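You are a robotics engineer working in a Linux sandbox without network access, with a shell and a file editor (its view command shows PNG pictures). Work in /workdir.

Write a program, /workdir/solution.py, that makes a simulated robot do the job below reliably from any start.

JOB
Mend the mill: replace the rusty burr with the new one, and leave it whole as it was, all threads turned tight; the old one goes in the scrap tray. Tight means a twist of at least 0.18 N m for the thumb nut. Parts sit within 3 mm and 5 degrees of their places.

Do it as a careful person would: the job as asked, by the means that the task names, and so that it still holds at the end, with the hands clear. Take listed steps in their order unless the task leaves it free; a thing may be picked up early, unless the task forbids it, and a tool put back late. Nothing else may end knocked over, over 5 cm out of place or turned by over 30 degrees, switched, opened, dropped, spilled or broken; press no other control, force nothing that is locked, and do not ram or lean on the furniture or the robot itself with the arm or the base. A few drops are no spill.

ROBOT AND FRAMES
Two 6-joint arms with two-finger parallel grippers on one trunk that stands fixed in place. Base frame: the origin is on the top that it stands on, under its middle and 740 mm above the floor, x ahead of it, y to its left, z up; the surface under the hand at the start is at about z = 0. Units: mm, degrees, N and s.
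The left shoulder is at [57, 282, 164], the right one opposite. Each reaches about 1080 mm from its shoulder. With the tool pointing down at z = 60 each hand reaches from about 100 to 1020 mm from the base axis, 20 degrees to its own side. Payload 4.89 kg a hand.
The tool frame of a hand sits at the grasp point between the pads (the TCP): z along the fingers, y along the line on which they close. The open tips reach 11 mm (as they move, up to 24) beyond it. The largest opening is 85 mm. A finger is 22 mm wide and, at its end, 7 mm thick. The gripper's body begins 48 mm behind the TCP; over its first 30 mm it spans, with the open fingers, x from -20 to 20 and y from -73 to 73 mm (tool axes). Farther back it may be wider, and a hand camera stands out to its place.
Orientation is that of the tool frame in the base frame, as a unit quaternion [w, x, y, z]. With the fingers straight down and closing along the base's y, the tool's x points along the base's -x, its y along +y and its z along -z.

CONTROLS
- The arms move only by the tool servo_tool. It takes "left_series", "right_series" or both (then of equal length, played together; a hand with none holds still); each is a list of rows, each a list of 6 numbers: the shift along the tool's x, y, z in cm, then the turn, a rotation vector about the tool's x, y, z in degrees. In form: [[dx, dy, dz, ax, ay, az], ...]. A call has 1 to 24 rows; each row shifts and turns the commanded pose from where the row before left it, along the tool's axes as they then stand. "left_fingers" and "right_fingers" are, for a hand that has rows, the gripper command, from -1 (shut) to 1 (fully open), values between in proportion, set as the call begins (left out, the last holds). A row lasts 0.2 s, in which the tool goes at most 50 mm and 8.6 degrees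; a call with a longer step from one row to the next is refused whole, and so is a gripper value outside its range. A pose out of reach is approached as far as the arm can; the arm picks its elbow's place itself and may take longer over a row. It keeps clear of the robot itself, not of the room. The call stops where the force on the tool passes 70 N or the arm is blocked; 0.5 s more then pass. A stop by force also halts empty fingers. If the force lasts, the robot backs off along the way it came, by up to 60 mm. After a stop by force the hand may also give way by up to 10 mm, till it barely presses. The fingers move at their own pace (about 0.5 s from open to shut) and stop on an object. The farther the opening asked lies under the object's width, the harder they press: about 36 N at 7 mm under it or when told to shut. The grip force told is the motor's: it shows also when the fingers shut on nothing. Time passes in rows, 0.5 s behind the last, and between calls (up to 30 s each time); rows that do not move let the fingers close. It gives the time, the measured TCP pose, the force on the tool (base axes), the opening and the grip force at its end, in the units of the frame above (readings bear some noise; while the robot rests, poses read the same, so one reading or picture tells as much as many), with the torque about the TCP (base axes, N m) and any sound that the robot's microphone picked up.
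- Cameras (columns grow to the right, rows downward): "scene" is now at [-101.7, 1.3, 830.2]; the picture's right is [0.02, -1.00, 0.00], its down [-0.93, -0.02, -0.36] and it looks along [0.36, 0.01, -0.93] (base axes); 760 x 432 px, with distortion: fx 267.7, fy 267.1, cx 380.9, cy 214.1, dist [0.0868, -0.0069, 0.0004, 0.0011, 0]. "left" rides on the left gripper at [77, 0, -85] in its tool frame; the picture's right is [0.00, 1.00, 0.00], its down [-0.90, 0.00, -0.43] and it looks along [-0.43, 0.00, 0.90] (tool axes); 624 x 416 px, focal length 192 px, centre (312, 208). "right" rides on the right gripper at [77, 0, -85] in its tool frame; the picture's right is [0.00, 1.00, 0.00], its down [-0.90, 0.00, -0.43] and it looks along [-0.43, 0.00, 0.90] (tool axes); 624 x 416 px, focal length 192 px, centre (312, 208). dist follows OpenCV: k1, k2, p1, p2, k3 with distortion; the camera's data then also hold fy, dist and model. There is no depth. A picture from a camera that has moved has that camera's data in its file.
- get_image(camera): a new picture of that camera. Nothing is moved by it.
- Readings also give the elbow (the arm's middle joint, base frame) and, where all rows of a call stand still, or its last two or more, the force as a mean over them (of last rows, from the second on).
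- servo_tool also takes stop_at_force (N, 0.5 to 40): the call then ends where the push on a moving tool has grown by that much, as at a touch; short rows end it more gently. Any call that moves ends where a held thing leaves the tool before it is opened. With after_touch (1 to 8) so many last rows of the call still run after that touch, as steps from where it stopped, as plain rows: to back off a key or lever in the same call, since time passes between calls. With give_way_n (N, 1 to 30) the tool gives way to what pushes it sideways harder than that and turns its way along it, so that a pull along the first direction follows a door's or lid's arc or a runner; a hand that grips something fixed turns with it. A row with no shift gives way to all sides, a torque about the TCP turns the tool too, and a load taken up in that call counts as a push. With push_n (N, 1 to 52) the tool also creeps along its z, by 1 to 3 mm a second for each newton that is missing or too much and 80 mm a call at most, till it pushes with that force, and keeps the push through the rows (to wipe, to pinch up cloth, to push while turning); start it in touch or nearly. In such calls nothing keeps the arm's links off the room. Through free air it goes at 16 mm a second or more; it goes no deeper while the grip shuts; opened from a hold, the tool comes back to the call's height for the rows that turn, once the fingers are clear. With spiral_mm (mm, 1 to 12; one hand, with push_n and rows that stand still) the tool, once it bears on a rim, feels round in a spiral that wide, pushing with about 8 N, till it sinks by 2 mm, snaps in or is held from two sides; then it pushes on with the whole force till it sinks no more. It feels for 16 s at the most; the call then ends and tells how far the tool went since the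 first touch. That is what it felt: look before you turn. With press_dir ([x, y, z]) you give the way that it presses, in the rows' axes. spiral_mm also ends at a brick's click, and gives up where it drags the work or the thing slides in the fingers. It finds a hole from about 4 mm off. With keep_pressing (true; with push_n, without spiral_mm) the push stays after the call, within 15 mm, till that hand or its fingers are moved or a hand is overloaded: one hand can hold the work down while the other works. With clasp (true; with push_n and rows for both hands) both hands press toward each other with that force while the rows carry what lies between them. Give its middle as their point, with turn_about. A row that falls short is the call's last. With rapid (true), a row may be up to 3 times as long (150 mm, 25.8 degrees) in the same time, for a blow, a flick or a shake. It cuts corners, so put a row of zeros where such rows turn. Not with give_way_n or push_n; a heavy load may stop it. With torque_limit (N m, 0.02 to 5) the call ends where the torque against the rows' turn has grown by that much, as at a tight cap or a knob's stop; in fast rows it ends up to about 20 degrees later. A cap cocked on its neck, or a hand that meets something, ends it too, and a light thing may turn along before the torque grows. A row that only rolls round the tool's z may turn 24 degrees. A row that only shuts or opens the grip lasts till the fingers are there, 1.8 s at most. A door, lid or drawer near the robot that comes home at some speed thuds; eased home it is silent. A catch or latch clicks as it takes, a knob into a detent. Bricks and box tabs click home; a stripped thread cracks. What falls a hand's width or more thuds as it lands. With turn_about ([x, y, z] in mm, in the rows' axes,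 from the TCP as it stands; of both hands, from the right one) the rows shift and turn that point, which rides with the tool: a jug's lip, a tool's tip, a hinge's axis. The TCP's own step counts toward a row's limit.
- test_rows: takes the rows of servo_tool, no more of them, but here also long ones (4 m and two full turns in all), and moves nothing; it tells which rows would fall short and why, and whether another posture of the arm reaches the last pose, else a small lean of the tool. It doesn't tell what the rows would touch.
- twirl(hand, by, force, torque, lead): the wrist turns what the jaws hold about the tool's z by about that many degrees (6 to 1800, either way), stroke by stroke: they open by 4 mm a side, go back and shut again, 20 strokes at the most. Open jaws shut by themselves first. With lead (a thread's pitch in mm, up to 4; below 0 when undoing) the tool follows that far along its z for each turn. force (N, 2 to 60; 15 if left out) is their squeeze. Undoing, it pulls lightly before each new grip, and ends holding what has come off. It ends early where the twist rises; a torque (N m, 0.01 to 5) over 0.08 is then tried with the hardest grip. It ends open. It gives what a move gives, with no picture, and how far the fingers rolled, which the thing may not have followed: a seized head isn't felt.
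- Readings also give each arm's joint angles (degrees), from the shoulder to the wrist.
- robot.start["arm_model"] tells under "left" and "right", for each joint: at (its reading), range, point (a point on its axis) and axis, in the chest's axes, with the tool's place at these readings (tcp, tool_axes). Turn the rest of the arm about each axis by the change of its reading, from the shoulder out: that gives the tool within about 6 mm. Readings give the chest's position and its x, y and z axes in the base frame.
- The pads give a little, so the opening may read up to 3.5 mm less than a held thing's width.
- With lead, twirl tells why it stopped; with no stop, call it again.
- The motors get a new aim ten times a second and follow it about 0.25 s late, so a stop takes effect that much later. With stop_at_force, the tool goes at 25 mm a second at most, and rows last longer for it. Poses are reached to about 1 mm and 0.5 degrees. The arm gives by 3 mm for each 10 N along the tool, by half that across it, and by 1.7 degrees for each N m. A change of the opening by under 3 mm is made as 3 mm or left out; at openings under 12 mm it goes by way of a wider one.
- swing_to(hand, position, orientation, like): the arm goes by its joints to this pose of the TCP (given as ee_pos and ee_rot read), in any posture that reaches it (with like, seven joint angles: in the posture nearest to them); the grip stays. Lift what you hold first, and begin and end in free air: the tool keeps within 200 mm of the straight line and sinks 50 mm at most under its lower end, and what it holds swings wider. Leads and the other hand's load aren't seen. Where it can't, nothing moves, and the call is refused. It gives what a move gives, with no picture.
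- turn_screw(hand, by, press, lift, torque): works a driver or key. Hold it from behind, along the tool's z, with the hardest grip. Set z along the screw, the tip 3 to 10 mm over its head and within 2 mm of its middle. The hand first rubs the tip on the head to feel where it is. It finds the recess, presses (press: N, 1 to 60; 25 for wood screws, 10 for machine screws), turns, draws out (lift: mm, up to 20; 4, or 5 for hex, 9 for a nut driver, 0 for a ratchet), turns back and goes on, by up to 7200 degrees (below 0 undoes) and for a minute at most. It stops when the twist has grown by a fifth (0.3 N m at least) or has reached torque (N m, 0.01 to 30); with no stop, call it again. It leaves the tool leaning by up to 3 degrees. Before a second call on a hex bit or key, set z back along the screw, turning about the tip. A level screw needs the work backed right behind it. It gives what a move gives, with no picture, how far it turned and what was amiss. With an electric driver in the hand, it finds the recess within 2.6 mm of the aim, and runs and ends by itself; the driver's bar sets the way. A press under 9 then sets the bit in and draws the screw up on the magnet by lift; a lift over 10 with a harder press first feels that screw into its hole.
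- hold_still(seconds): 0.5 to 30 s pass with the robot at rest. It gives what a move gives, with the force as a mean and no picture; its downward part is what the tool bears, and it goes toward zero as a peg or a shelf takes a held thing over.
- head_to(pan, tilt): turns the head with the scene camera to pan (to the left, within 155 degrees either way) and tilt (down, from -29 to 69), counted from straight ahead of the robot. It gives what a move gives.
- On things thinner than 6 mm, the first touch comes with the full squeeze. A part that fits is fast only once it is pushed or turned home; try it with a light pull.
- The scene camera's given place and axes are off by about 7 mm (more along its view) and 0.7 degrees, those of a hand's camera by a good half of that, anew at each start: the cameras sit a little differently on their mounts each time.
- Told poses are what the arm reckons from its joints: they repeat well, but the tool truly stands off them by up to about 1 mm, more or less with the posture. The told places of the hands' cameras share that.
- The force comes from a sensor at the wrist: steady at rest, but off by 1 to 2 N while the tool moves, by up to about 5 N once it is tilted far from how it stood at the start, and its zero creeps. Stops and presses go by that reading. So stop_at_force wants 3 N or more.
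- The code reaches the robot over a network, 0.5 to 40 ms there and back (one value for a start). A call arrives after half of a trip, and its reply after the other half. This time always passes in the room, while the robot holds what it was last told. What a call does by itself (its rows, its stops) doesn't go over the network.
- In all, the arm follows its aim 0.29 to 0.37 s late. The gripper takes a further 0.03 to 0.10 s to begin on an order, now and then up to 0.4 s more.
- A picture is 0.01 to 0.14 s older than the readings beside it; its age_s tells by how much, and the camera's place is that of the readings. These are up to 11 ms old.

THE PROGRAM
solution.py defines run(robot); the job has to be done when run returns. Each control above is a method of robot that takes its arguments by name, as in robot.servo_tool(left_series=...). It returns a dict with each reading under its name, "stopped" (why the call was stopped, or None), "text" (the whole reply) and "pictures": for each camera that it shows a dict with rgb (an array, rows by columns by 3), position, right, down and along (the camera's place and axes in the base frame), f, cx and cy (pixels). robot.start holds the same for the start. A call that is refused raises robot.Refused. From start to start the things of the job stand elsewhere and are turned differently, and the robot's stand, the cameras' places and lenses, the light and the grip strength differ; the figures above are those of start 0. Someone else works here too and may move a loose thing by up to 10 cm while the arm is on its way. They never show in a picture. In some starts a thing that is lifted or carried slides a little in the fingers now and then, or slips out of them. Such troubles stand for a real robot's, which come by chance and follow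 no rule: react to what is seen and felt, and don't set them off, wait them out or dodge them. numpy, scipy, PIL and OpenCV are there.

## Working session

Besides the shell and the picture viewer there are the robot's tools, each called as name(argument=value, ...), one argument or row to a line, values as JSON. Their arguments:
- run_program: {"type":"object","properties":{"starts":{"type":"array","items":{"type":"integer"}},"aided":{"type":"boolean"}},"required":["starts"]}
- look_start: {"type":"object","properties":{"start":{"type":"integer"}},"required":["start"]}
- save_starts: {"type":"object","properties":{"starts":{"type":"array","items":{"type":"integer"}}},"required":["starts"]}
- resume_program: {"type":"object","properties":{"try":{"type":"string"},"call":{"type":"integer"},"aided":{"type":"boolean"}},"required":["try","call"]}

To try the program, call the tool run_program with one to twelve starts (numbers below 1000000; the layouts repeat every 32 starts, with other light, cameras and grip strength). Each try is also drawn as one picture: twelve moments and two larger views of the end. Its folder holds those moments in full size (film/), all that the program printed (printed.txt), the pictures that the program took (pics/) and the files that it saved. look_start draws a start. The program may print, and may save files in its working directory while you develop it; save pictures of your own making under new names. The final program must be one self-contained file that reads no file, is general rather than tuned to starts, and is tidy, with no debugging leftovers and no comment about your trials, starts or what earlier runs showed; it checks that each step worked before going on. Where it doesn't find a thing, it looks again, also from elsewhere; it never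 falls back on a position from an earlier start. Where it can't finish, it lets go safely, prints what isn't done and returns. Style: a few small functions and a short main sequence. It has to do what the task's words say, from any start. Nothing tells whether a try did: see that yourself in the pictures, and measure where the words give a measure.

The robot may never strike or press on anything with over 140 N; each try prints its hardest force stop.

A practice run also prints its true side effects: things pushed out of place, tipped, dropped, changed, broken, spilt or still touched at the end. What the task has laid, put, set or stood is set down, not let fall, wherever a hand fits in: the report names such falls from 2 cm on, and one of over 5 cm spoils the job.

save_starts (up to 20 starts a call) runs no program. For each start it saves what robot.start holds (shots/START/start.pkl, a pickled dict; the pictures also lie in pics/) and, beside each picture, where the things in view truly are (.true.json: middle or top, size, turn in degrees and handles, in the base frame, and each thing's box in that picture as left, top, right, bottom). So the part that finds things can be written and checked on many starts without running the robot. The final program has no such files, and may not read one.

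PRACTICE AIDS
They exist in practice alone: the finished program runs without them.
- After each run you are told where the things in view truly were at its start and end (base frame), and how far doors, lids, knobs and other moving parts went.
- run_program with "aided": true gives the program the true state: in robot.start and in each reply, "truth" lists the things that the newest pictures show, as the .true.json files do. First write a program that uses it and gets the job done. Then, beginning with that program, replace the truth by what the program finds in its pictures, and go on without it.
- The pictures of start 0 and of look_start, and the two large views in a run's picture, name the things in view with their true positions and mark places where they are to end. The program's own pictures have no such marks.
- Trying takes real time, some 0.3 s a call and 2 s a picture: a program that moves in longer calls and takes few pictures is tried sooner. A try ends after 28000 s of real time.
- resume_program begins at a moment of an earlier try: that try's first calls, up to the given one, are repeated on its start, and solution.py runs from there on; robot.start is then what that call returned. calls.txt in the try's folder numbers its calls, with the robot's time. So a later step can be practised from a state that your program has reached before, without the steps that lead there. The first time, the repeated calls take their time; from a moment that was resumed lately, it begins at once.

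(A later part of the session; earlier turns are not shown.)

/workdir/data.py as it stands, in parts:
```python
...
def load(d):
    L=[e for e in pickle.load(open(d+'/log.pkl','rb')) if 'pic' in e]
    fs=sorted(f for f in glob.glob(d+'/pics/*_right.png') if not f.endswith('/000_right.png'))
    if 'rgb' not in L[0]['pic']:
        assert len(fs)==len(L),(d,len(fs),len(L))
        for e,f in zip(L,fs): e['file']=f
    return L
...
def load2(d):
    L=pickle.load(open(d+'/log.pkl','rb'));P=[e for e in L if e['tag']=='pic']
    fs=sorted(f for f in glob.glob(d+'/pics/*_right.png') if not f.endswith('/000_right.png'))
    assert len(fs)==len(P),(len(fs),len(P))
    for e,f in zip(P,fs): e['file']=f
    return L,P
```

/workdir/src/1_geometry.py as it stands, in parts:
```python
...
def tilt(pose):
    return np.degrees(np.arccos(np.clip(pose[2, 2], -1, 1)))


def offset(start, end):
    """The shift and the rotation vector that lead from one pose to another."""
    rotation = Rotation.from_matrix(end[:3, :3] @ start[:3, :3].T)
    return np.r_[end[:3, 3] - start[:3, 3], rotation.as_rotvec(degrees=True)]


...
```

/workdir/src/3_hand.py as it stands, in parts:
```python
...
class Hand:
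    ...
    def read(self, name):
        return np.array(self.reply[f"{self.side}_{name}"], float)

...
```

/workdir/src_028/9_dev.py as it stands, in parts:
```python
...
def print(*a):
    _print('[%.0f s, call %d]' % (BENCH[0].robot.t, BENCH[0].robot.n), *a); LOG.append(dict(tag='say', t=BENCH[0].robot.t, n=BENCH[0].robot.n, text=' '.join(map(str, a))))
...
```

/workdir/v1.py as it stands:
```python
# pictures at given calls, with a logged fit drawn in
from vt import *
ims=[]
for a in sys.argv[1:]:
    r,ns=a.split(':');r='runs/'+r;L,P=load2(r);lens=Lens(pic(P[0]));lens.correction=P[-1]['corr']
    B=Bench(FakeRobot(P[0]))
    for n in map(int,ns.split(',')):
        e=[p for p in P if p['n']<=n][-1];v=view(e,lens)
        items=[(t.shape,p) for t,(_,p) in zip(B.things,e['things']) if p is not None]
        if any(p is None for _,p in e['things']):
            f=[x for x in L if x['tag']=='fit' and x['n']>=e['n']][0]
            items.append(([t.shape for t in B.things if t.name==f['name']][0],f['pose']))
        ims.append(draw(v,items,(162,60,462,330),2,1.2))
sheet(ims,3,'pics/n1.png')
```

run_program(
  starts=[0,3,6,8,10,13,17,19,21,23,24,28],
  aided=true,
)

```text
start 0: the program ran to its end; ended at 2536 s after 1027 calls; force stops 0; side effects: mill crank on the floor; mill burr was dropped, not set down; mill nut1 was dropped, not set down; mill burr old was dropped, not set down; mill crank was dropped, not set down; mill hopper was dropped, not set down; picture: runs/029_start0/film.png
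truly, at the start (base frame, mm): mill body middle [190.0, 32.0, 58.0], turned -86.0 degrees; new burr middle [260.0, -162.0, 31.0], turned -71.0 degrees; cone shaft middle [190.0, 31.0, 113.0], turned -86.0 degrees; red hopper middle [190.0, 32.0, 121.0], turned -86.0 degrees; mill crank middle [192.0, -7.0, 164.0], turned -86.0 degrees; thumb nut middle [185.0, 97.0, 114.0], turned -86.0 degrees; thumb nut middle [194.0, -34.0, 114.0], turned -86.0 degrees; rusty burr middle [190.0, 32.0, 89.0], turned -86.0 degrees; scrap tray top [214.0, 309.0, 4.0], turned -82.0 degrees; leaflet middle [431.0, 154.0, 133.0], turned -89.0 degrees; scrap tray middle [214.0, 309.0, 14.0], turned -82.0 degrees
truly, at the end (base frame, mm): mill body middle [189.0, 31.0, 58.0], turned -86.0 degrees; new burr middle [189.0, 31.0, 89.0], turned -86.0 degrees; cone shaft middle [189.0, 31.0, 113.0], turned -86.0 degrees; red hopper middle [189.0, 31.0, 121.0], turned -86.0 degrees; mill crank middle [241.0, -157.0, -728.0], turned -99.0 degrees; thumb nut middle [184.0, 97.0, 114.0], turned 23.0 degrees; thumb nut middle [193.0, -35.0, 114.0], turned 3.0 degrees; rusty burr middle [212.0, 311.0, 15.0], turned 97.0 degrees; scrap tray top [213.0, 311.0, 4.0], turned -83.0 degrees; leaflet middle [432.0, 153.0, 133.0], turned -89.0 degrees; scrap tray middle [213.0, 311.0, 14.0], turned -83.0 degrees
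[251 s, call 128] DROP thumb nut [198. 114. 158.]
[252 s, call 129] Trying again: the thumb nut slipped out of the fingers.
[360 s, call 190] Trying again: the hand did not get to the thumb nut.
[502 s, call 273] DROP rusty burr [206. 240. 217.]
[503 s, call 274] Trying again: the rusty burr slipped out of the fingers.
[604 s, call 321] DROP new burr [224. -66. 219.]
[606 s, call 322] Trying again: the new burr slipped out of the fingers.
[796 s, call 422] DROP hopper [ 351. -139.  220.]
[797 s, call 423] Trying again: the hopper slipped out of the fingers.
[901 s, call 472] DROP thumb nut [194. -35. 162.]
[903 s, call 473] Trying again: the thumb nut slipped out of the fingers.
[1136 s, call 595] DROP thumb nut [264. -18. 202.]
[1137 s, call 596] Trying again: the thumb nut slipped out of the fingers.
[1408 s, call 749] DROP crank [189.  32. 206.]
[1409 s, call 750] Trying again: the crank slipped out of the fingers.
[2505 s, call 1026] Stopped: the crank lies where the hand cannot grip it. Not done: fitting the crank.

start 3: the program ran to its end; ended at 332 s after 153 calls; force stops 0; side effects: none; picture: runs/029_start3/film.png
truly, at the start (base frame, mm): mill body middle [210.0, 70.0, 58.0], turned -139.0 degrees; new burr middle [255.0, -170.0, 31.0], turned -67.0 degrees; cone shaft middle [210.0, 70.0, 113.0], turned -139.0 degrees; red hopper middle [210.0, 70.0, 121.0], turned -139.0 degrees; mill crank middle [180.0, 45.0, 164.0], turned -139.0 degrees; thumb nut middle [260.0, 113.0, 114.0], turned -139.0 degrees; thumb nut middle [160.0, 27.0, 114.0], turned -139.0 degrees; rusty burr middle [210.0, 70.0, 89.0], turned -139.0 degrees; scrap tray top [265.0, 308.0, 4.0], turned -72.0 degrees; scrap tray middle [265.0, 308.0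, 14.0], turned -72.0 degrees; leaflet middle [524.0, 202.0, 133.0], turned -74.0 degrees
truly, at the end (base frame, mm): mill body middle [210.0, 70.0, 58.0], turned -139.0 degrees; new burr middle [255.0, -170.0, 31.0], turned -67.0 degrees; cone shaft middle [210.0, 70.0, 113.0], turned -138.0 degrees; red hopper middle [210.0, 70.0, 121.0], turned -139.0 degrees; mill crank middle [345.0, -29.0, 18.0], turned -91.0 degrees; thumb nut middle [260.0, 113.0, 114.0], turned -139.0 degrees; thumb nut middle [96.0, 73.0, 12.0], turned -157.0 degrees; rusty burr middle [210.0, 70.0, 89.0], turned -139.0 degrees; scrap tray top [265.0, 308.0, 4.0], turned -72.0 degrees; maple block middle [255.0, -170.0, 10.0], turned -67.0 degrees; scrap tray middle [265.0, 308.0, 14.0], turned -72.0 degrees
[67 s, call 29] DROP crank [287.   2. 208.]
[69 s, call 30] Trying again: the crank slipped out of the fingers.
[276 s, call 130] DROP thumb nut [130. -61. 158.]
[278 s, call 131] Trying again: the thumb nut slipped out of the fingers.
[310 s, call 150] Stopped: the thumb nut lies where the hand cannot grip it. Not done: taking off a thumb nut, taking off a thumb nut, taking off the hopper, putting the rusty burr in the scrap tray, fitting the new burr, fitting the hopper, tightening a thumb nut, tightening a thumb nut, turning the shaft back, fitting the crank.

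start 6: the program ran to its end; ended at 3292 s after 1337 calls; force stops 0; side effects: mill nut1 was dropped, not set down; mill hopper was dropped, not set down; mill crank was dropped, not set down; mill nut0 was dropped, not set down; mill burr was dropped, not set down; picture: runs/029_start6/film.png
truly, at the start (base frame, mm): mill body middle [202.0, 131.0, 58.0], turned -90.0 degrees; new burr middle [193.0, -76.0, 31.0], turned -92.0 degrees; cone shaft middle [202.0, 131.0, 113.0], turned -90.0 degrees; red hopper middle [202.0, 131.0, 121.0], turned -90.0 degrees; mill crank middle [202.0, 92.0, 164.0], turned -90.0 degrees; thumb nut middle [202.0, 197.0, 114.0], turned -90.0 degrees; thumb nut middle [202.0, 65.0, 114.0], turned -90.0 degrees; rusty burr middle [202.0, 131.0, 89.0], turned -90.0 degrees; scrap tray top [257.0, 336.0, 4.0], turned 85.0 degrees; leaflet middle [444.0, 200.0, 133.0], turned -90.0 degrees; scrap tray middle [257.0, 336.0, 14.0], turned 85.0 degrees
truly, at the end (base frame, mm): mill body middle [202.0, 131.0, 58.0], turned -90.0 degrees; new burr middle [203.0, 131.0, 89.0], turned -180.0 degrees; cone shaft middle [202.0, 131.0, 113.0], turned -90.0 degrees; red hopper middle [203.0, 130.0, 121.0], turned -90.0 degrees; mill crank middle [407.0, 40.0, 18.0], turned -111.0 degrees; thumb nut middle [202.0, 197.0, 114.0], turned -102.0 degrees; thumb nut middle [203.0, 65.0, 114.0], turned -96.0 degrees; rusty burr middle [259.0, 337.0, 15.0], turned -4.0 degrees; scrap tray top [257.0, 336.0, 4.0], turned 85.0 degrees; maple block middle [192.0, -78.0, 10.0], turned -88.0 degrees; hinge pin middle [282.0, -287.0, 21.0], turned -90.0 degrees; leaflet middle [504.0, 205.0, 133.0], turned -77.0 degrees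; pin rest middle [285.0, -315.0, 11.0], turned -90.0 degrees; hinge pin middle [282.0, -343.0, 21.0], turned -90.0 degrees; red knob middle [197.0, -360.0, 18.0], turned 90.0 degrees
[66 s, call 29] DROP crank [319. -43. 206.]
[68 s, call 30] Trying again: the crank slipped out of the fingers.
[258 s, call 126] DROP thumb nut [130. -29. 158.]
[260 s, call 127] Trying again: the thumb nut slipped out of the fingers.
[822 s, call 362] DROP hopper [231.  62. 218.]
[824 s, call 363] Trying again: the hopper slipped out of the fingers.
[1083 s, call 489] DROP new burr [197.  -7. 219.]
[1084 s, call 490] Trying again: the new burr slipped out of the fingers.
[1242 s, call 563] DROP hopper [263.  37. 220.]
[1243 s, call 564] Trying again: the hopper slipped out of the fingers.
[1316 s, call 589] Trying again: the fingers met something on their way to the hopper.
[1399 s, call 621] Trying again: the fingers met something on their way to the hopper.
[1477 s, call 651] Trying again: the fingers met something on their way to the hopper.
[1561 s, call 685] Trying again: the fingers met something on their way to the hopper.
[1658 s, call 726] Trying again: the hopper did not stay where it was put.
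[1996 s, call 861] DROP thumb nut [154. -35. 161.]
[1997 s, call 862] Trying again: the thumb nut slipped out of the fingers.
[2196 s, call 969] DROP thumb nut [234. 131. 202.]
[2197 s, call 970] Trying again: the thumb nut slipped out of the fingers.
[2735 s, call 1197] DROP crank [242.  74. 206.]
[2737 s, call 1198] Trying again: the crank slipped out of the fingers.
[3258 s, call 1334] Stopped: the crank was not found. Not done: fitting the crank.

start 8: the program ran to its end; ended at 1951 s after 896 calls; force stops 0; side effects: mill hopper was dropped, not set down; mill nut0 was dropped, not set down; mill crank was dropped, not set down; mill burr was dropped, not set down; picture: runs/029_start8/film.png
truly, at the start (base frame, mm): mill body middle [272.0, 157.0, 58.0], turned -91.0 degrees; new burr middle [202.0, -129.0, 31.0], turned -103.0 degrees; cone shaft middle [272.0, 157.0, 113.0], turned -91.0 degrees; red hopper middle [272.0, 157.0, 121.0], turned -91.0 degrees; mill crank middle [272.0, 118.0, 164.0], turned -91.0 degrees; thumb nut middle [274.0, 223.0, 114.0], turned -91.0 degrees; thumb nut middle [271.0, 91.0, 114.0], turned -91.0 degrees; rusty burr middle [272.0, 157.0, 89.0], turned -91.0 degrees; scrap tray top [274.0, 372.0, 4.0], turned -69.0 degrees; leaflet middle [491.0, 116.0, 133.0], turned -96.0 degrees
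truly, at the end (base frame, mm): mill body middle [272.0, 157.0, 58.0], turned -91.0 degrees; new burr middle [272.0, 156.0, 89.0], turned -91.0 degrees; cone shaft middle [272.0, 157.0, 113.0], turned -91.0 degrees; red hopper middle [272.0, 157.0, 121.0], turned -91.0 degrees; mill crank middle [271.0, 118.0, 163.0], turned -91.0 degrees; thumb nut middle [273.0, 223.0, 114.0], turned 162.0 degrees; thumb nut middle [271.0, 91.0, 114.0], turned -58.0 degrees; rusty burr middle [274.0, 372.0, 15.0], turned -69.0 degrees; scrap tray top [274.0, 372.0, 4.0], turned -69.0 degrees; leaflet middle [492.0, 116.0, 133.0], turned -97.0 degrees; scrap tray middle [274.0, 372.0, 14.0], turned -69.0 degrees; maple block middle [201.0, -129.0, 10.0], turned -102.0 degrees
[65 s, call 29] DROP crank [220. 147. 206.]
[67 s, call 30] Trying again: the crank slipped out of the fingers.
[366 s, call 177] Trying again: the thumb nut slipped out of the fingers.
[705 s, call 286] Trying again: the fingers met something on their way to the thumb nut.
[805 s, call 332] Trying again: the thumb nut slipped out of the fingers.
[872 s, call 364] DROP thumb nut [373. 325. 102.]
[873 s, call 365] Trying again: the thumb nut slipped out of the fingers.
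[1019 s, call 450] Trying again: the rusty burr is caught.
[1123 s, call 502] DROP new burr [270. 139. 219.]
[1125 s, call 503] Trying again: the new burr slipped out of the fingers.
[1320 s, call 595] Trying again: the hopper slipped out of the fingers.
[1396 s, call 624] DROP hopper [283. -76. 220.]
[1397 s, call 625] Trying again: the hopper slipped out of the fingers.
[1750 s, call 790] DROP crank [227. 149. 206.]
[1752 s, call 791] Trying again: the crank slipped out of the fingers.
[1948 s, call 895] The mill is mended.

start 10: the program ran to its end; ended at 781 s after 336 calls; force stops 0; side effects: none; picture: runs/029_start10/film.png
truly, at the start (base frame, mm): mill body middle [184.0, 81.0, 58.0], turned -78.0 degrees; new burr middle [225.0, -129.0, 31.0], turned -115.0 degrees; cone shaft middle [184.0, 80.0, 113.0], turned -78.0 degrees; red hopper middle [184.0, 81.0, 121.0], turned -78.0 degrees; mill crank middle [192.0, 42.0, 164.0], turned -78.0 degrees; thumb nut middle [170.0, 145.0, 114.0], turned -78.0 degrees; thumb nut middle [198.0, 16.0, 114.0], turned -78.0 degrees; rusty burr middle [184.0, 81.0, 89.0], turned -78.0 degrees; scrap tray top [232.0, 285.0, 4.0], turned -83.0 degrees; leaflet middle [435.0, -21.0, 133.0], turned -98.0 degrees; scrap tray middle [232.0, 285.0, 14.0], turned -83.0 degrees
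truly, at the end (base frame, mm): mill body middle [183.0, 80.0, 58.0], turned -78.0 degrees; new burr middle [225.0, -129.0, 31.0], turned -115.0 degrees; cone shaft middle [183.0, 80.0, 113.0], turned -78.0 degrees; red hopper middle [242.0, 188.0, 38.0], turned -35.0 degrees; mill crank middle [104.0, -119.0, 18.0], turned -91.0 degrees; thumb nut middle [270.0, -45.0, 10.0], turned -158.0 degrees; thumb nut middle [254.0, -241.0, 10.0], turned -73.0 degrees; rusty burr middle [183.0, 80.0, 89.0], turned -78.0 degrees; scrap tray top [228.0, 286.0, 4.0], turned -83.0 degrees; scrap tray middle [228.0, 286.0, 14.0], turned -83.0 degrees; leaflet middle [436.0, -21.0, 133.0], turned -97.0 degrees; maple block middle [225.0, -129.0, 10.0], turned -115.0 degrees
[270 s, call 127] DROP thumb nut [307. 316. 158.]
[271 s, call 128] Trying again: the thumb nut slipped out of the fingers.
[349 s, call 187] Trying again: the hand did not get to the place for the thumb nut.
[468 s, call 247] DROP hopper [273. 244. 219.]
[470 s, call 248] Trying again: the hopper slipped out of the fingers.
[776 s, call 335] Stopped: the hopper was not found. Not done: taking off the hopper, putting the rusty burr in the scrap tray, fitting the new burr, fitting the hopper, tightening a thumb nut, tightening a thumb nut, turning the shaft back, fitting the crank.

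start 13: the program ran to its end; ended at 458 s after 350 calls; force stops 0; side effects: none; picture: runs/029_start13/film.png
truly, at the start (base frame, mm): mill body middle [170.0, 39.0, 58.0], turned -73.0 degrees; new burr middle [208.0, -198.0, 31.0], turned -74.0 degrees; cone shaft middle [170.0, 39.0, 113.0], turned -73.0 degrees; red hopper middle [170.0, 39.0, 121.0], turned -73.0 degrees; mill crank middle [182.0, 2.0, 164.0], turned -73.0 degrees; thumb nut middle [151.0, 102.0, 114.0], turned -73.0 degrees; thumb nut middle [190.0, -24.0, 114.0], turned -73.0 degrees; rusty burr middle [170.0, 39.0, 89.0], turned -73.0 degrees; scrap tray top [189.0, 244.0, 4.0], turned -71.0 degrees; grey drying tray middle [550.0, -280.0, 589.0], turned 0.0 degrees; lunch box lid middle [550.0, -365.0, 598.0], turned 0.0 degrees; leaflet middle [445.0, 142.0, 133.0], turned -72.0 degrees; scrap tray middle [189.0, 244.0, 14.0], turned -71.0 degrees
truly, at the end (base frame, mm): mill body middle [170.0, 39.0, 58.0], turned -73.0 degrees; new burr middle [208.0, -198.0, 31.0], turned -74.0 degrees; cone shaft middle [170.0, 39.0, 113.0], turned -72.0 degrees; red hopper middle [170.0, 39.0, 121.0], turned -73.0 degrees; mill crank middle [285.0, -119.0, 18.0], turned -89.0 degrees; thumb nut middle [151.0, 102.0, 114.0], turned -73.0 degrees; thumb nut middle [316.0, -240.0, 13.0], turned -180.0 degrees; rusty burr middle [170.0, 39.0, 89.0], turned -73.0 degrees; scrap tray top [189.0, 244.0, 4.0], turned -71.0 degrees; scrap tray middle [189.0, 244.0, 14.0], turned -71.0 degrees
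[160 s, call 78] DROP thumb nut [ 105. -135.  158.]
[161 s, call 79] Trying again: the thumb nut slipped out of the fingers.
[244 s, call 118] Trying again: the thumb nut did not touch down.
[439 s, call 349] Stopped: the thumb nut lies where the hand cannot grip it. Not done: taking off a thumb nut, taking off a thumb nut, taking off the hopper, putting the rusty burr in the scrap tray, fitting the new burr, fitting the hopper, tightening a thumb nut, tightening a thumb nut, turning the shaft back, fitting the crank.

start 17: the program ran to its end; ended at 146 s after 104 calls; force stops 0; side effects: none; picture: runs/029_start17/film.png
truly, at the start (base frame, mm): mill body middle [223.0, 47.0, 58.0], turned -79.0 degrees; new burr middle [283.0, -177.0, 31.0], turned -112.0 degrees; cone shaft middle [223.0, 47.0, 113.0], turned -79.0 degrees; red hopper middle [223.0, 47.0, 121.0], turned -79.0 degrees; mill crank middle [231.0, 9.0, 164.0], turned -79.0 degrees; thumb nut middle [210.0, 112.0, 114.0], turned -79.0 degrees; thumb nut middle [236.0, -17.0, 114.0], turned -79.0 degrees; rusty burr middle [223.0, 47.0, 89.0], turned -79.0 degrees; scrap tray top [207.0, 244.0, 4.0], turned -75.0 degrees; leaflet middle [495.0, 30.0, 133.0], turned -99.0 degrees; short divider middle [540.0, -145.0, 607.0], turned 0.0 degrees; yellow pot lid middle [524.0, 406.0, 590.0], turned 90.0 degrees; foil burrito middle [555.0, 320.0, 602.0], turned 0.0 degrees; foil burrito middle [555.0, 245.0, 602.0], turned 0.0 degrees; bamboo tray middle [600.0, 360.0, 585.0], turned 0.0 degrees; teal lunch box middle [600.0, 40.0, 609.0], turned -90.0 degrees
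truly, at the end (base frame, mm): mill body middle [223.0, 47.0, 58.0], turned -79.0 degrees; new burr middle [283.0, -177.0, 31.0], turned -112.0 degrees; cone shaft middle [223.0, 47.0, 113.0], turned -79.0 degrees; red hopper middle [223.0, 47.0, 121.0], turned -79.0 degrees; mill crank middle [110.0, -178.0, 14.0], turned 73.0 degrees; thumb nut middle [210.0, 112.0, 114.0], turned -79.0 degrees; thumb nut middle [236.0, -17.0, 114.0], turned -79.0 degrees; rusty burr middle [223.0, 47.0, 89.0], turned -79.0 degrees; scrap tray top [207.0, 244.0, 4.0], turned -75.0 degrees; foil burrito middle [555.0, 245.0, 602.0], turned 0.0 degrees; maple block middle [283.0, -177.0, 10.0], turned -112.0 degrees; bamboo tray middle [600.0, 360.0, 585.0], turned 0.0 degrees; teal lunch box middle [600.0, 40.0, 609.0], turned -90.0 degrees
[64 s, call 29] DROP crank [171. -40. 206.]
[65 s, call 30] Trying again: the crank slipped out of the fingers.
[136 s, call 100] Stopped: there is no room for the crank. Not done: taking off the crank, taking off a thumb nut, taking off a thumb nut, taking off the hopper, putting the rusty burr in the scrap tray, fitting the new burr, fitting the hopper, tightening a thumb nut, tightening a thumb nut, turning the shaft back, fitting the crank.

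start 19: the program ran to its end; ended at 1130 s after 589 calls; force stops 0; side effects: none; picture: runs/029_start19/film.png
truly, at the start (base frame, mm): mill body middle [181.0, 202.0, 58.0], turned -106.0 degrees; new burr middle [190.0, -38.0, 31.0], turned -84.0 degrees; cone shaft middle [181.0, 202.0, 113.0], turned -106.0 degrees; red hopper middle [181.0, 202.0, 121.0], turned -106.0 degrees; mill crank middle [171.0, 165.0, 164.0], turned -106.0 degrees; thumb nut middle [199.0, 266.0, 114.0], turned -106.0 degrees; thumb nut middle [164.0, 139.0, 114.0], turned -106.0 degrees; rusty burr middle [181.0, 202.0, 89.0], turned -106.0 degrees; scrap tray top [239.0, 403.0, 4.0], turned -78.0 degrees; leaflet middle [424.0, 177.0, 133.0], turned -93.0 degrees; scrap tray middle [239.0, 403.0, 14.0], turned -78.0 degrees
truly, at the end (base frame, mm): mill body middle [181.0, 202.0, 58.0], turned -105.0 degrees; new burr middle [181.0, 203.0, 89.0], turned -105.0 degrees; cone shaft middle [181.0, 202.0, 113.0], turned -105.0 degrees; red hopper middle [181.0, 202.0, 121.0], turned -105.0 degrees; mill crank middle [171.0, 164.0, 163.0], turned -105.0 degrees; thumb nut middle [198.0, 266.0, 114.0], turned -57.0 degrees; thumb nut middle [163.0, 139.0, 114.0], turned 163.0 degrees; rusty burr middle [236.0, 406.0, 15.0], turned 11.0 degrees; scrap tray top [239.0, 403.0, 4.0], turned -78.0 degrees; leaflet middle [426.0, 178.0, 133.0], turned -92.0 degrees; scrap tray middle [239.0, 403.0, 14.0], turned -78.0 degrees; maple block middle [190.0, -38.0, 10.0], turned -84.0 degrees
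[63 s, call 29] DROP crank [205. 159. 206.]
[65 s, call 30] Trying again: the crank slipped out of the fingers.
[513 s, call 273] DROP hopper [130. -22. 221.]
[515 s, call 274] Trying again: the hopper slipped out of the fingers.
[742 s, call 385] DROP thumb nut [191. 233. 211.]
[744 s, call 386] Trying again: the thumb nut slipped out of the fingers.
[1126 s, call 588] The mill is mended.

start 21: the program ran to its end; ended at 1901 s after 783 calls; force stops 0; side effects: mill crank was dropped, not set down; mill nut1 was dropped, not set down; mill nut0 was dropped, not set down; picture: runs/029_start21/film.png
truly, at the start (base frame, mm): mill body middle [140.0, 88.0, 58.0], turned -77.0 degrees; new burr middle [197.0, -124.0, 31.0], turned -109.0 degrees; cone shaft middle [140.0, 88.0, 113.0], turned -77.0 degrees; red hopper middle [140.0, 88.0, 121.0], turned -77.0 degrees; mill crank middle [148.0, 50.0, 164.0], turned -77.0 degrees; thumb nut middle [125.0, 152.0, 114.0], turned -77.0 degrees; thumb nut middle [155.0, 24.0, 114.0], turned -77.0 degrees; rusty burr middle [140.0, 88.0, 89.0], turned -77.0 degrees; scrap tray top [216.0, 309.0, 4.0], turned -90.0 degrees; leaflet middle [387.0, -12.0, 133.0], turned -91.0 degrees
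truly, at the end (base frame, mm): mill body middle [139.0, 88.0, 58.0], turned -77.0 degrees; new burr middle [197.0, -124.0, 31.0], turned -109.0 degrees; cone shaft middle [139.0, 88.0, 113.0], turned -77.0 degrees; red hopper middle [212.0, 154.0, 73.0], turned -167.0 degrees; mill crank middle [97.0, -170.0, 18.0], turned -89.0 degrees; thumb nut middle [240.0, -227.0, 10.0], turned 148.0 degrees; thumb nut middle [284.0, -269.0, 10.0], turned -69.0 degrees; rusty burr middle [139.0, 88.0, 89.0], turned -77.0 degrees; scrap tray top [216.0, 311.0, 4.0], turned -89.0 degrees; scrap tray middle [216.0, 311.0, 14.0], turned -89.0 degrees; leaflet middle [387.0, -12.0, 133.0], turned -91.0 degrees; maple block middle [197.0, -124.0, 10.0], turned -109.0 degrees
[76 s, call 32] DROP crank [123.   8. 206.]
[77 s, call 33] Trying again: the crank slipped out of the fingers.
[202 s, call 100] Trying again: the hand did not get to the crank.
[379 s, call 190] DROP thumb nut [135. -24. 158.]
[380 s, call 191] Trying again: the thumb nut slipped out of the fingers.
[774 s, call 324] Trying again: the thumb nut did not stay where it was put.
[1144 s, call 453] Trying again: the thumb nut slipped out of the fingers.
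[1344 s, call 555] DROP thumb nut [239. 163. 218.]
[1346 s, call 556] Trying again: the thumb nut slipped out of the fingers.
[1697 s, call 720] DROP hopper [226. 157. 218.]
[1699 s, call 721] Trying again: the hopper slipped out of the fingers.
[1896 s, call 782] Stopped: the hopper was not found. Not done: taking off the hopper, putting the rusty burr in the scrap tray, fitting the new burr, fitting the hopper, tightening a thumb nut, tightening a thumb nut, turning the shaft back, fitting the crank.

start 23: the program ran to its end; ended at 1069 s after 476 calls; force stops 0; side effects: none; picture: runs/029_start23/film.png
truly, at the start (base frame, mm): mill body middle [250.0, 30.0, 58.0], turned -101.0 degrees; new burr middle [196.0, -198.0, 31.0], turned -100.0 degrees; cone shaft middle [250.0, 29.0, 113.0], turned -101.0 degrees; red hopper middle [250.0, 30.0, 121.0], turned -101.0 degrees; mill crank middle [243.0, -9.0, 164.0], turned -101.0 degrees; thumb nut middle [263.0, 94.0, 114.0], turned -101.0 degrees; thumb nut middle [237.0, -35.0, 114.0], turned -101.0 degrees; rusty burr middle [250.0, 30.0, 89.0], turned -101.0 degrees; scrap tray top [192.0, 250.0, 4.0], turned -81.0 degrees; leaflet middle [456.0, -18.0, 133.0], turned -93.0 degrees; grey drying tray middle [600.0, -280.0, 589.0], turned 0.0 degrees; maple block middle [196.0, -198.0, 10.0], turned -100.0 degrees; scrap tray middle [192.0, 250.0, 14.0], turned -81.0 degrees
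truly, at the end (base frame, mm): 
[292 s, call 146] DROP hopper [282. 180. 218.]
[294 s, call 147] Trying again: the hopper slipped out of the fingers.
[391 s, call 187] Trying again: the fingers met something on their way to the hopper.
[497 s, call 243] Trying again: the hopper did not stay where it was put.
[583 s, call 280] Trying again: the hopper did not stay where it was put.
[667 s, call 315] Trying again: the hopper did not stay where it was put.
[750 s, call 350] Trying again: the hopper did not stay where it was put.
[833 s, call 384] Trying again: the hopper did not stay where it was put.
[916 s, call 418] Trying again: the hopper did not stay where it was put.
[1000 s, call 453] Trying again: the hopper did not stay where it was put.
[1034 s, call 473] Stopped: the hopper could not be handled. Not done: taking off the hopper, putting the rusty burr in the scrap tray, fitting the new burr, fitting the hopper, tightening a thumb nut, tightening a thumb nut, turning the shaft back, fitting the crank.

start 24: the program ran to its end; ended at 1054 s after 458 calls; force stops 0; side effects: mill crank was dropped, not set down; mill nut0 was dropped, not set down; mill nut1 was dropped, not set down; mill hopper was dropped, not set down; picture: runs/029_start24/film.png
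truly, at the start (base frame, mm): mill body middle [169.0, 30.0, 58.0], turned -94.0 degrees; new burr middle [266.0, -175.0, 31.0], turned -56.0 degrees; cone shaft middle [169.0, 30.0, 113.0], turned -94.0 degrees; red hopper middle [169.0, 30.0, 121.0], turned -94.0 degrees; mill crank middle [166.0, -9.0, 164.0], turned -94.0 degrees; thumb nut middle [173.0, 96.0, 114.0], turned -94.0 degrees; thumb nut middle [164.0, -36.0, 114.0], turned -94.0 degrees; rusty burr middle [169.0, 30.0, 89.0], turned -94.0 degrees; scrap tray top [266.0, 222.0, 4.0], turned -93.0 degrees; leaflet middle [493.0, 44.0, 133.0], turned -84.0 degrees; grey drying tray middle [600.0, -230.0, 589.0], turned 0.0 degrees; maple block middle [266.0, -175.0, 10.0], turned -56.0 degrees; scrap tray middle [266.0, 222.0, 14.0], turned -93.0 degrees; lunch box lid middle [600.0, -315.0, 598.0], turned 0.0 degrees
truly, at the end (base frame, mm): mill body middle [168.0, 30.0, 58.0], turned -94.0 degrees; new burr middle [266.0, -175.0, 31.0], turned -56.0 degrees; cone shaft middle [168.0, 30.0, 113.0], turned -94.0 degrees; red hopper middle [213.0, 168.0, 44.0], turned -159.0 degrees; mill crank middle [331.0, -1.0, 18.0], turned -30.0 degrees; thumb nut middle [135.0, -151.0, 10.0], turned 134.0 degrees; thumb nut middle [391.0, -256.0, 10.0], turned -92.0 degrees; rusty burr middle [168.0, 30.0, 89.0], turned -94.0 degrees; scrap tray top [270.0, 225.0, 4.0], turned -92.0 degrees; scrap tray middle [270.0, 225.0, 14.0], turned -92.0 degrees
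[62 s, call 29] DROP crank [282.  20. 205.]
[64 s, call 30] Trying again: the crank slipped out of the fingers.
[269 s, call 125] DROP thumb nut [161. -53. 158.]
[271 s, call 126] Trying again: the thumb nut slipped out of the fingers.
[498 s, call 253] DROP thumb nut [167. 193. 158.]
[500 s, call 254] Trying again: the thumb nut slipped out of the fingers.
[665 s, call 347] DROP hopper [199. 221. 218.]
[666 s, call 348] Trying again: the hopper slipped out of the fingers.
[1023 s, call 457] Stopped: the hopper was not found. Not done: taking off the hopper, putting the rusty burr in the scrap tray, fitting the new burr, fitting the hopper, tightening a thumb nut, tightening a thumb nut, turning the shaft back, fitting the crank.

start 28: the program ran to its end; ended at 1332 s after 694 calls; force stops 0; side effects: mill burr old was dropped, not set down; mill burr was dropped, not set down; mill nut0 was dropped, not set down; mill crank was dropped, not set down; picture: runs/029_start28/film.png
truly, at the start (base frame, mm): mill body middle [132.0, 38.0, 58.0], turned -96.0 degrees; new burr middle [184.0, -141.0, 31.0], turned -76.0 degrees; cone shaft middle [132.0, 37.0, 113.0], turned -96.0 degrees; red hopper middle [132.0, 38.0, 121.0], turned -96.0 degrees; mill crank middle [128.0, -1.0, 164.0], turned -96.0 degrees; thumb nut middle [139.0, 103.0, 114.0], turned -96.0 degrees; thumb nut middle [125.0, -28.0, 114.0], turned -96.0 degrees; rusty burr middle [132.0, 38.0, 89.0], turned -96.0 degrees; scrap tray top [256.0, 259.0, 4.0], turned -74.0 degrees; foil burrito middle [555.0, 295.0, 602.0], turned 0.0 degrees; foil burrito middle [555.0, 370.0, 602.0], turned 0.0 degrees; bamboo tray middle [600.0, 410.0, 585.0], turned 0.0 degrees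; long divider middle [600.0, -152.0, 607.0], turned 0.0 degrees; teal lunch box middle [600.0, 90.0, 609.0], turned -90.0 degrees; orange spoon middle [600.0, -196.0, 590.0], turned 0.0 degrees; grey drying tray middle [600.0, -230.0, 589.0], turned 0.0 degrees
truly, at the end (base frame, mm): mill body middle [130.0, 36.0, 58.0], turned -95.0 degrees; new burr middle [130.0, 36.0, 89.0], turned 85.0 degrees; cone shaft middle [130.0, 36.0, 113.0], turned -95.0 degrees; red hopper middle [131.0, 37.0, 121.0], turned -96.0 degrees; mill crank middle [127.0, -2.0, 164.0], turned -95.0 degrees; thumb nut middle [136.0, 102.0, 114.0], turned 8.0 degrees; thumb nut middle [124.0, -30.0, 114.0], turned -2.0 degrees; rusty burr middle [254.0, 260.0, 15.0], turned 105.0 degrees; scrap tray top [256.0, 260.0, 4.0], turned -74.0 degrees; foil burrito middle [555.0, 295.0, 602.0], turned 0.0 degrees; maple block middle [187.0, -144.0, 10.0], turned -73.0 degrees; foil burrito middle [555.0, 370.0, 602.0], turned 0.0 degrees; scrap tray middle [256.0, 260.0, 14.0], turned -74.0 degrees; teal lunch box middle [600.0, 90.0, 609.0], turned -90.0 degrees; leaflet middle [474.0, 109.0, 133.0], turned -100.0 degrees; bamboo tray middle [600.0, 410.0, 585.0], turned 0.0 degrees
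[254 s, call 128] DROP thumb nut [251. 118. 158.]
[255 s, call 129] Trying again: the thumb nut slipped out of the fingers.
[437 s, call 234] DROP rusty burr [258. 260. 217.]
[438 s, call 235] Trying again: the rusty burr slipped out of the fingers.
[545 s, call 283] DROP new burr [153. -34. 219.]
[546 s, call 284] Trying again: the new burr slipped out of the fingers.
[857 s, call 453] DROP thumb nut [141. 103. 192.]
[859 s, call 454] Trying again: the thumb nut slipped out of the fingers.
[948 s, call 496] Trying again: the hand did not get to the thumb nut.
[1163 s, call 606] DROP crank [130.  38. 206.]
[1165 s, call 607] Trying again: the crank slipped out of the fingers.
[1328 s, call 693] The mill is mended.
```

```bash
cd /workdir && cat > sy.py <<'E'
import pickle,sys,numpy as np
exec(open('/workdir/src/1_geometry.py').read())
for a in sys.argv[1:]:
    r,a,b=a.split(':');a,b=int(a),int(b);print('==',r)
    L=pickle.load(open('runs/'+r+'/log.pkl','rb'));P=[];tests=0
    for e in L:
        if e['tag']=='pic':P.append(e)
        if not a<=e['n']<=b:continue
        if e['tag']=='test':tests+=1;continue
        if tests:print('    ',tests,'refused');tests=0
        if e['tag']=='fit':
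            moved=e['who'].startswith('track<look_around') and abs(offset(e['start'],e['pose'])).max()>3
            if moved or e['who'].startswith(('track<approach','track<set_down','fit_lying')):
                nm={'crank':'mill crank','hopper':'red hopper','mill':'mill body','block':'maple block'}.get(e['name'],e['name'])
                T=[t for p in P[-3:] if moved or p is P[-1] or 'lying' in e['who'] for t in p['truth'] or [] if t['name']==nm and 'centre' in t]
                t=min(T,key=lambda t:norm(t['centre']-e['pose'][:3,3])) if T else None
                print(e['n'],e['who'][:14],e['name'],'%.2f'%e['score'],e['pose'][:3,3].round(),'t%d'%round(tilt(e['pose'])),'true',t and (np.int32(t['centre']),t['tilt']))
        if e['tag']=='say':print(e['n'],e['text'][:80])
E
python3 sy.py 029_start10:247:335 029_start21:720:782 029_start24:347:457
```

```text
== 029_start10
247 DROP hopper [273. 244. 219.]
248 Trying again: the hopper slipped out of the fingers.
266 fit_lying<sigh hopper 0.23 [239. 189.  42.] t180 true (array([242, 188,  38], dtype=int32), 17)
283 fit_lying<sigh hopper 0.15 [ 372. -160.   42.] t180 true (array([242, 188,  38], dtype=int32), 17)
294 fit_lying<sigh hopper 0.03 [261. 551.  48.] t121 true (array([242, 188,  38], dtype=int32), 17)
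315 fit_lying<sigh hopper 0.23 [239. 189.  42.] t180 true (array([242, 188,  38], dtype=int32), 17)
327 fit_lying<sigh hopper 0.17 [ 192. -458.   54.] t165 true (array([242, 188,  38], dtype=int32), 17)
335 Stopped: the hopper was not found. Not done: taking off the hopper, putting the 
== 029_start21
720 DROP hopper [226. 157. 218.]
721 Trying again: the hopper slipped out of the fingers.
737 fit_lying<sigh hopper 0.20 [181. 137.  42.] t180 true (array([208, 153,  75], dtype=int32), 54)
747 fit_lying<sigh hopper 0.10 [ 328. -190.   32.] t92 true (array([212, 154,  73], dtype=int32), 50)
774 fit_lying<sigh hopper 0.18 [178. 156.  42.] t180 true (array([212, 154,  73], dtype=int32), 50)
782 Stopped: the hopper was not found. Not done: taking off the hopper, putting the 
== 029_start24
347 DROP hopper [199. 221. 218.]
348 Trying again: the hopper slipped out of the fingers.
357 track<look_aro scrap tray 0.36 [269. 225.  -0.] t0 true (array([270, 225,  14], dtype=int32), 0)
367 fit_lying<sigh hopper 0.27 [214. 171.  47.] t180 true (array([213, 168,  44], dtype=int32), 18)
375 fit_lying<sigh hopper 0.32 [156.  36.  50.] t28 true (array([213, 168,  44], dtype=int32), 18)
393 fit_lying<sigh hopper 0.08 [259. 557.  48.] t121 true (array([213, 168,  44], dtype=int32), 18)
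401 fit_lying<sigh hopper 0.13 [ 199. -464.   47.] t119 true (array([213, 168,  44], dtype=int32), 18)
420 fit_lying<sigh hopper 0.30 [215. 171.  42.] t180 true (array([213, 168,  44], dtype=int32), 18)
428 fit_lying<sigh hopper 0.14 [ 224. -472.   30.] t85 true (array([213, 168,  44], dtype=int32), 18)
457 fit_lying<sigh hopper 0.10 [221. 564.  98.] t146 true (array([213, 168,  44], dtype=int32), 18)
457 Stopped: the hopper was not found. Not done: taking off the hopper, putting the 
```

```bash
cd /workdir && python3 - <<'E'
from vt import *
for r,n in (('029_start10',266),('029_start21',737),('029_start24',367)):
    L,P=load2('runs/'+r);print(r+':'+','.join(str(p['n']) for p in [p for p in P if p['n']<=n][-3:]),end=' ',file=open('/tmp/args','a' if r!='029_start10' else 'w'))
E
cat /tmp/args; sed -i "s/sheet(ims,3,'pics\/n1.png')/sheet(ims,3,'pics\/n1.png',0.75)/; s/f=\[x for x in L if x\['tag'\]=='fit' and x\['n'\]>=e\['n'\]\]\[0\]/f=[x for x in L if x['tag']=='fit' and x['n']>=e['n'] and x['who'].startswith('fit_lying')][0]/" v1.py; python3 v1.py $(cat /tmp/args)
```

```text
029_start10:259,262,266 029_start21:731,734,737 029_start24:360,363,367 
```

View /workdir/pics/n1.png

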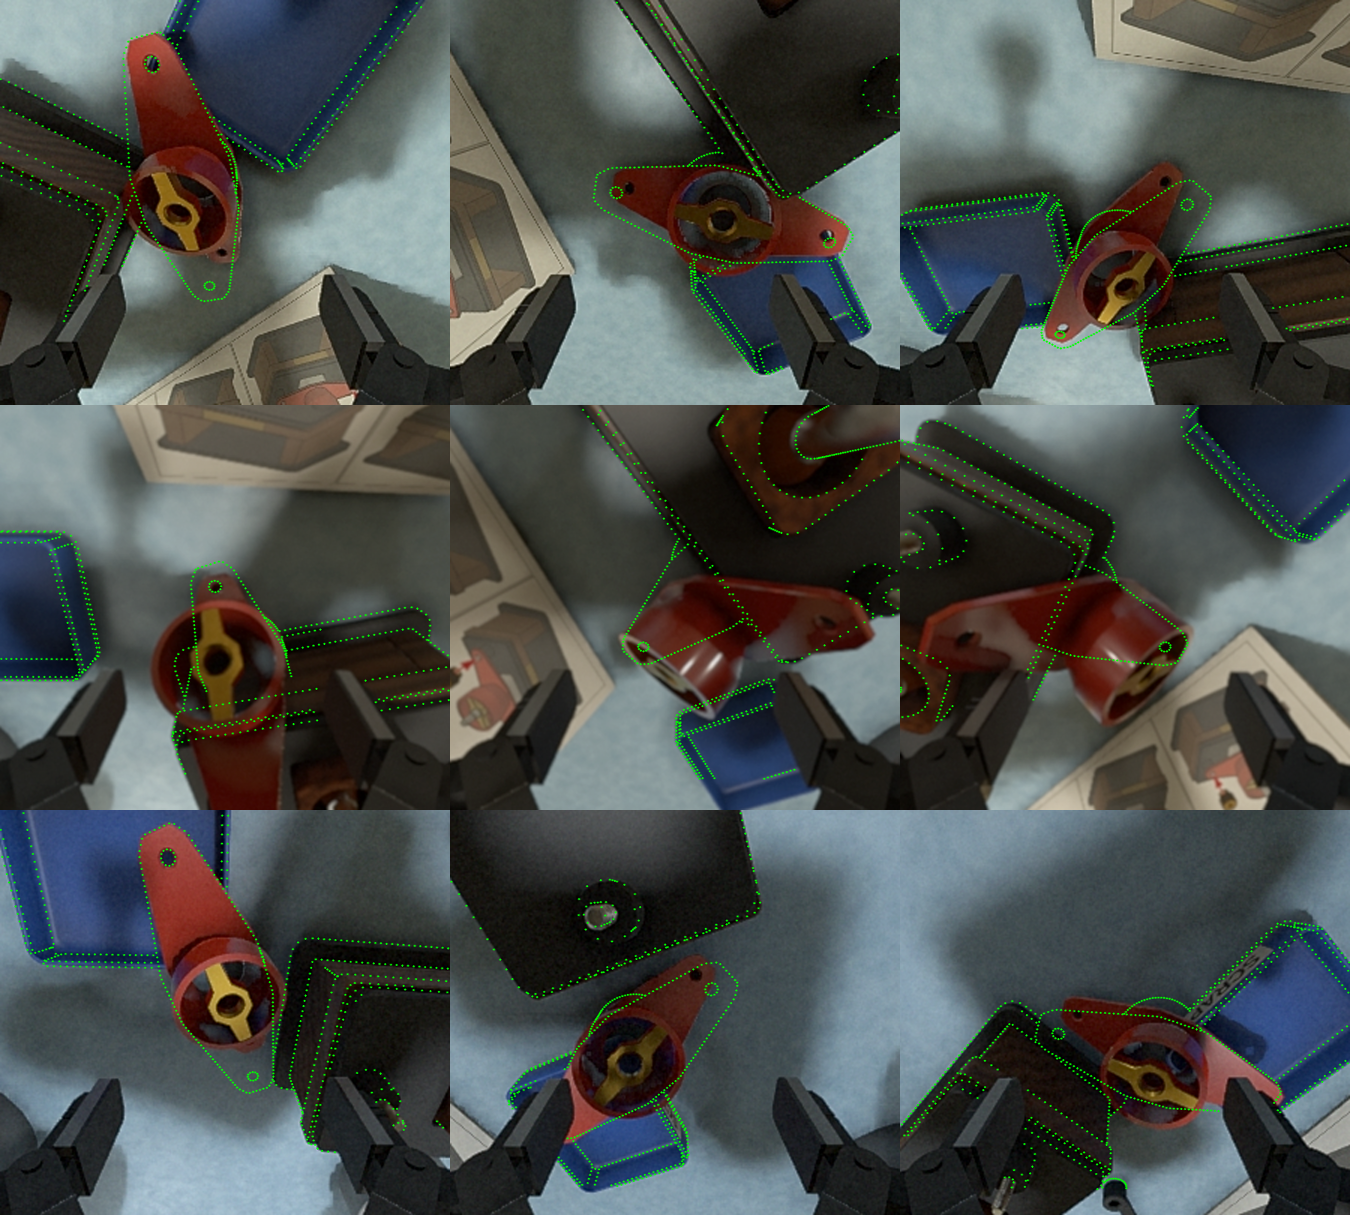

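```bash
cd /workdir && python3 sy.py 029_start23:146:320 029_start13:78:350 029_start17:29:104 029_start0:749:1030 029_start6:1197:1340 2>&1 | sed 's/array(//; s/, dtype=int32)//' | cut -c1-120
```

```text
== 029_start23
146 DROP hopper [282. 180. 218.]
147 Trying again: the hopper slipped out of the fingers.
162 fit_lying<sigh hopper 0.57 [325. 154.  42.] t180 true ([326, 153,  21], 180)
167 track<approach hopper 0.56 [326. 153.  42.] t180 true ([326, 153,  21], 180)
180 track<set_down hopper 0.49 [331. 330.  42.] t180 true ([331, 329,  21], 180)
185 track<approach hopper 0.51 [329. 331.  42.] t180 true ([331, 329,  21], 180)
187 Trying again: the fingers met something on their way to the hopper.
209 fit_lying<sigh hopper 0.43 [330. 330.  42.] t180 true None
214 track<approach hopper 0.45 [330. 330.  42.] t180 true None
226 track<set_down hopper 0.45 [330. 330.  42.] t180 true ([331, 330,  21], 180)
231 track<approach hopper 0.47 [329. 331.  42.] t180 true ([331, 330,  21], 180)
243 track<set_down hopper 0.22 [319. 352.  42.] t179 true None
243 Trying again: the hopper did not stay where it was put.
264 fit_lying<sigh hopper 0.53 [313. 345.  42.] t180 true None
268 track<approach hopper 0.44 [312. 345.  42.] t180 true None
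280 track<set_down hopper 0.21 [318. 351.  42.] t180 true None
280 Trying again: the hopper did not stay where it was put.
299 fit_lying<sigh hopper 0.51 [312. 345.  42.] t180 true None
303 track<approach hopper 0.46 [312. 345.  42.] t180 true None
315 track<set_down hopper 0.19 [321. 352.  42.] t180 true None
315 Trying again: the hopper did not stay where it was put.
== 029_start13
78 DROP thumb nut [ 105. -135.  158.]
79 Trying again: the thumb nut slipped out of the fingers.
99 fit_lying<sigh thumb nut 0.48 [ 70. -94.  20.] t180 true ([ 71, -94,  10], 180)
     3 refused
107 track<approach thumb nut 0.54 [ 70. -95.  20.] t180 true ([ 71, -94,  10], 180)
118 Trying again: the thumb nut did not touch down.
138 fit_lying<sigh thumb nut 0.41 [ 316. -250.   12.] t90 true ([ 316, -240,   13], 90)
146 fit_lying<sigh thumb nut 0.12 [ 214. -197.   34.] t13 true ([ 316, -240,   13], 90)
171 fit_lying<sigh thumb nut 0.48 [149. 101. 105.] t0 true ([151, 102, 114], 0)
179 fit_lying<sigh thumb nut 0.43 [174.  31. 124.] t30 true ([151, 102, 114], 0)
197 fit_lying<sigh thumb nut 0.19 [ 91. 476.   4.] t30 true ([151, 102, 114], 0)
     152 refused
349 Stopped: the thumb nut lies where the hand cannot grip it. Not done: taking off 
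== 029_start17
29 DROP crank [171. -40. 206.]
30 Trying again: the crank slipped out of the fingers.
46 fit_lying<sigh crank 0.60 [ 115. -219.   12.] t76 true ([ 110, -178,   14], 75)
50 track<approach crank 0.63 [ 115. -219.   12.] t76 true ([ 110, -178,   14], 75)
     40 refused
100 Stopped: there is no room for the crank. Not done: taking off the crank, taking 
== 029_start0
749 DROP crank [189.  32. 206.]
750 Trying again: the crank slipped out of the fingers.
767 fit_lying<sigh crank 0.19 [ 306. -188.    6.] t30 true ([ 241, -157, -728], 90)
775 fit_lying<sigh crank 0.30 [150. -64.  32.] t170 true ([ 241, -157, -728], 90)
784 fit_lying<sigh crank 0.59 [143. -14.   5.] t0 true ([ 241, -157, -728], 90)
799 fit_lying<sigh crank 0.25 [ 304. -188.    4.] t19 true ([ 241, -157, -728], 90)
810 fit_lying<sigh crank 0.34 [ 245. -457.   14.] t98 true ([ 241, -157, -728], 90)
818 fit_lying<sigh crank 0.49 [149. -63.  28.] t140 true ([ 241, -157, -728], 90)
835 fit_lying<sigh crank 0.62 [132. -49.  20.] t81 true ([ 241, -157, -728], 90)
844 fit_lying<sigh crank 0.21 [ 306. -188.    5.] t24 true ([ 241, -157, -728], 90)
855 fit_lying<sigh crank 0.11 [ 413. -435.   10.] t62 true ([ 241, -157, -728], 90)
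874 fit_lying<sigh crank 0.28 [334. 514.  23.] t146 true ([ 241, -157, -728], 90)
882 fit_lying<sigh crank 0.38 [234.  26.  36.] t180 true ([ 241, -157, -728], 90)
890 fit_lying<sigh crank 0.56 [240. -49.  -0.] t0 true ([ 241, -157, -728], 90)
895 track<approach crank 0.30 [245.  29.  36.] t180 true ([ 241, -157, -728], 90)
913 fit_lying<sigh crank 0.68 [231.  42.  18.] t117 true ([ 241, -157, -728], 90)
921 fit_lying<sigh crank 0.25 [ 305. -188.    5.] t24 true ([ 241, -157, -728], 90)
929 fit_lying<sigh crank 0.26 [153. -63.  40.] t169 true ([ 241, -157, -728], 90)
940 fit_lying<sigh crank 0.33 [ 244. -458.   13.] t94 true ([ 241, -157, -728], 90)
957 fit_lying<sigh crank 0.31 [159.  16.  31.] t117 true ([ 241, -157, -728], 90)
972 fit_lying<sigh crank 0.57 [123. 101.  13.] t73 true ([ 241, -157, -728], 90)
979 fit_lying<sigh crank 0.20 [ 305. -188.    5.] t24 true ([ 241, -157, -728], 90)
991 fit_lying<sigh crank 0.22 [ 410. -437.   10.] t62 true ([ 241, -157, -728], 90)
1007 fit_lying<sigh crank 0.39 [147. -60.  19.] t120 true ([ 241, -157, -728], 90)
1017 fit_lying<sigh crank 0.12 [352. 503.  36.] t180 true ([ 241, -157, -728], 90)
1026 fit_lying<sigh crank 0.18 [240. 507.  31.] t137 true ([ 241, -157, -728], 90)
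1026 Stopped: the crank lies where the hand cannot grip it. Not done: fitting the cra
== 029_start6
1197 DROP crank [242.  74. 206.]
1198 Trying again: the crank slipped out of the fingers.
1207 track<look_aro block 0.55 [193. -78.  -0.] t0 true ([192, -78,  10], 0)
1215 fit_lying<sigh crank 0.17 [ 227. -115.    4.] t21 true ([407,  40,  18], 0)
1227 fit_lying<sigh crank 0.18 [ 255. -275.    6.] t29 true ([407,  40,  18], 0)
1237 fit_lying<sigh crank 0.16 [ 250. -383.   11.] t65 true ([407,  40,  18], 0)
1255 fit_lying<sigh crank 0.19 [ 235. -372.   13.] t93 true ([407,  40,  18], 0)
1266 fit_lying<sigh crank 0.19 [ 330. -296.   27.] t118 true ([407,  40,  18], 0)
1281 fit_lying<sigh crank 0.10 [ 228. -114.   12.] t76 true ([407,  40,  18], 0)
1288 fit_lying<sigh crank 0.20 [ 200. -503.   63.] t180 true ([407,  40,  18], 0)
1299 fit_lying<sigh crank 0.27 [ 344. -505.   50.] t58 true ([407,  40,  18], 0)
1320 fit_lying<sigh crank 0.69 [422.  76.  -0.] t0 true ([407,  40,  18], 0)
1327 fit_lying<sigh crank 0.18 [158.  42.  31.] t144 true ([407,  40,  18], 0)
1334 fit_lying<sigh crank 0.12 [241.  40.  37.] t146 true ([407,  40,  18], 0)
1334 Stopped: the crank was not found. Not done: fitting the crank.
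```

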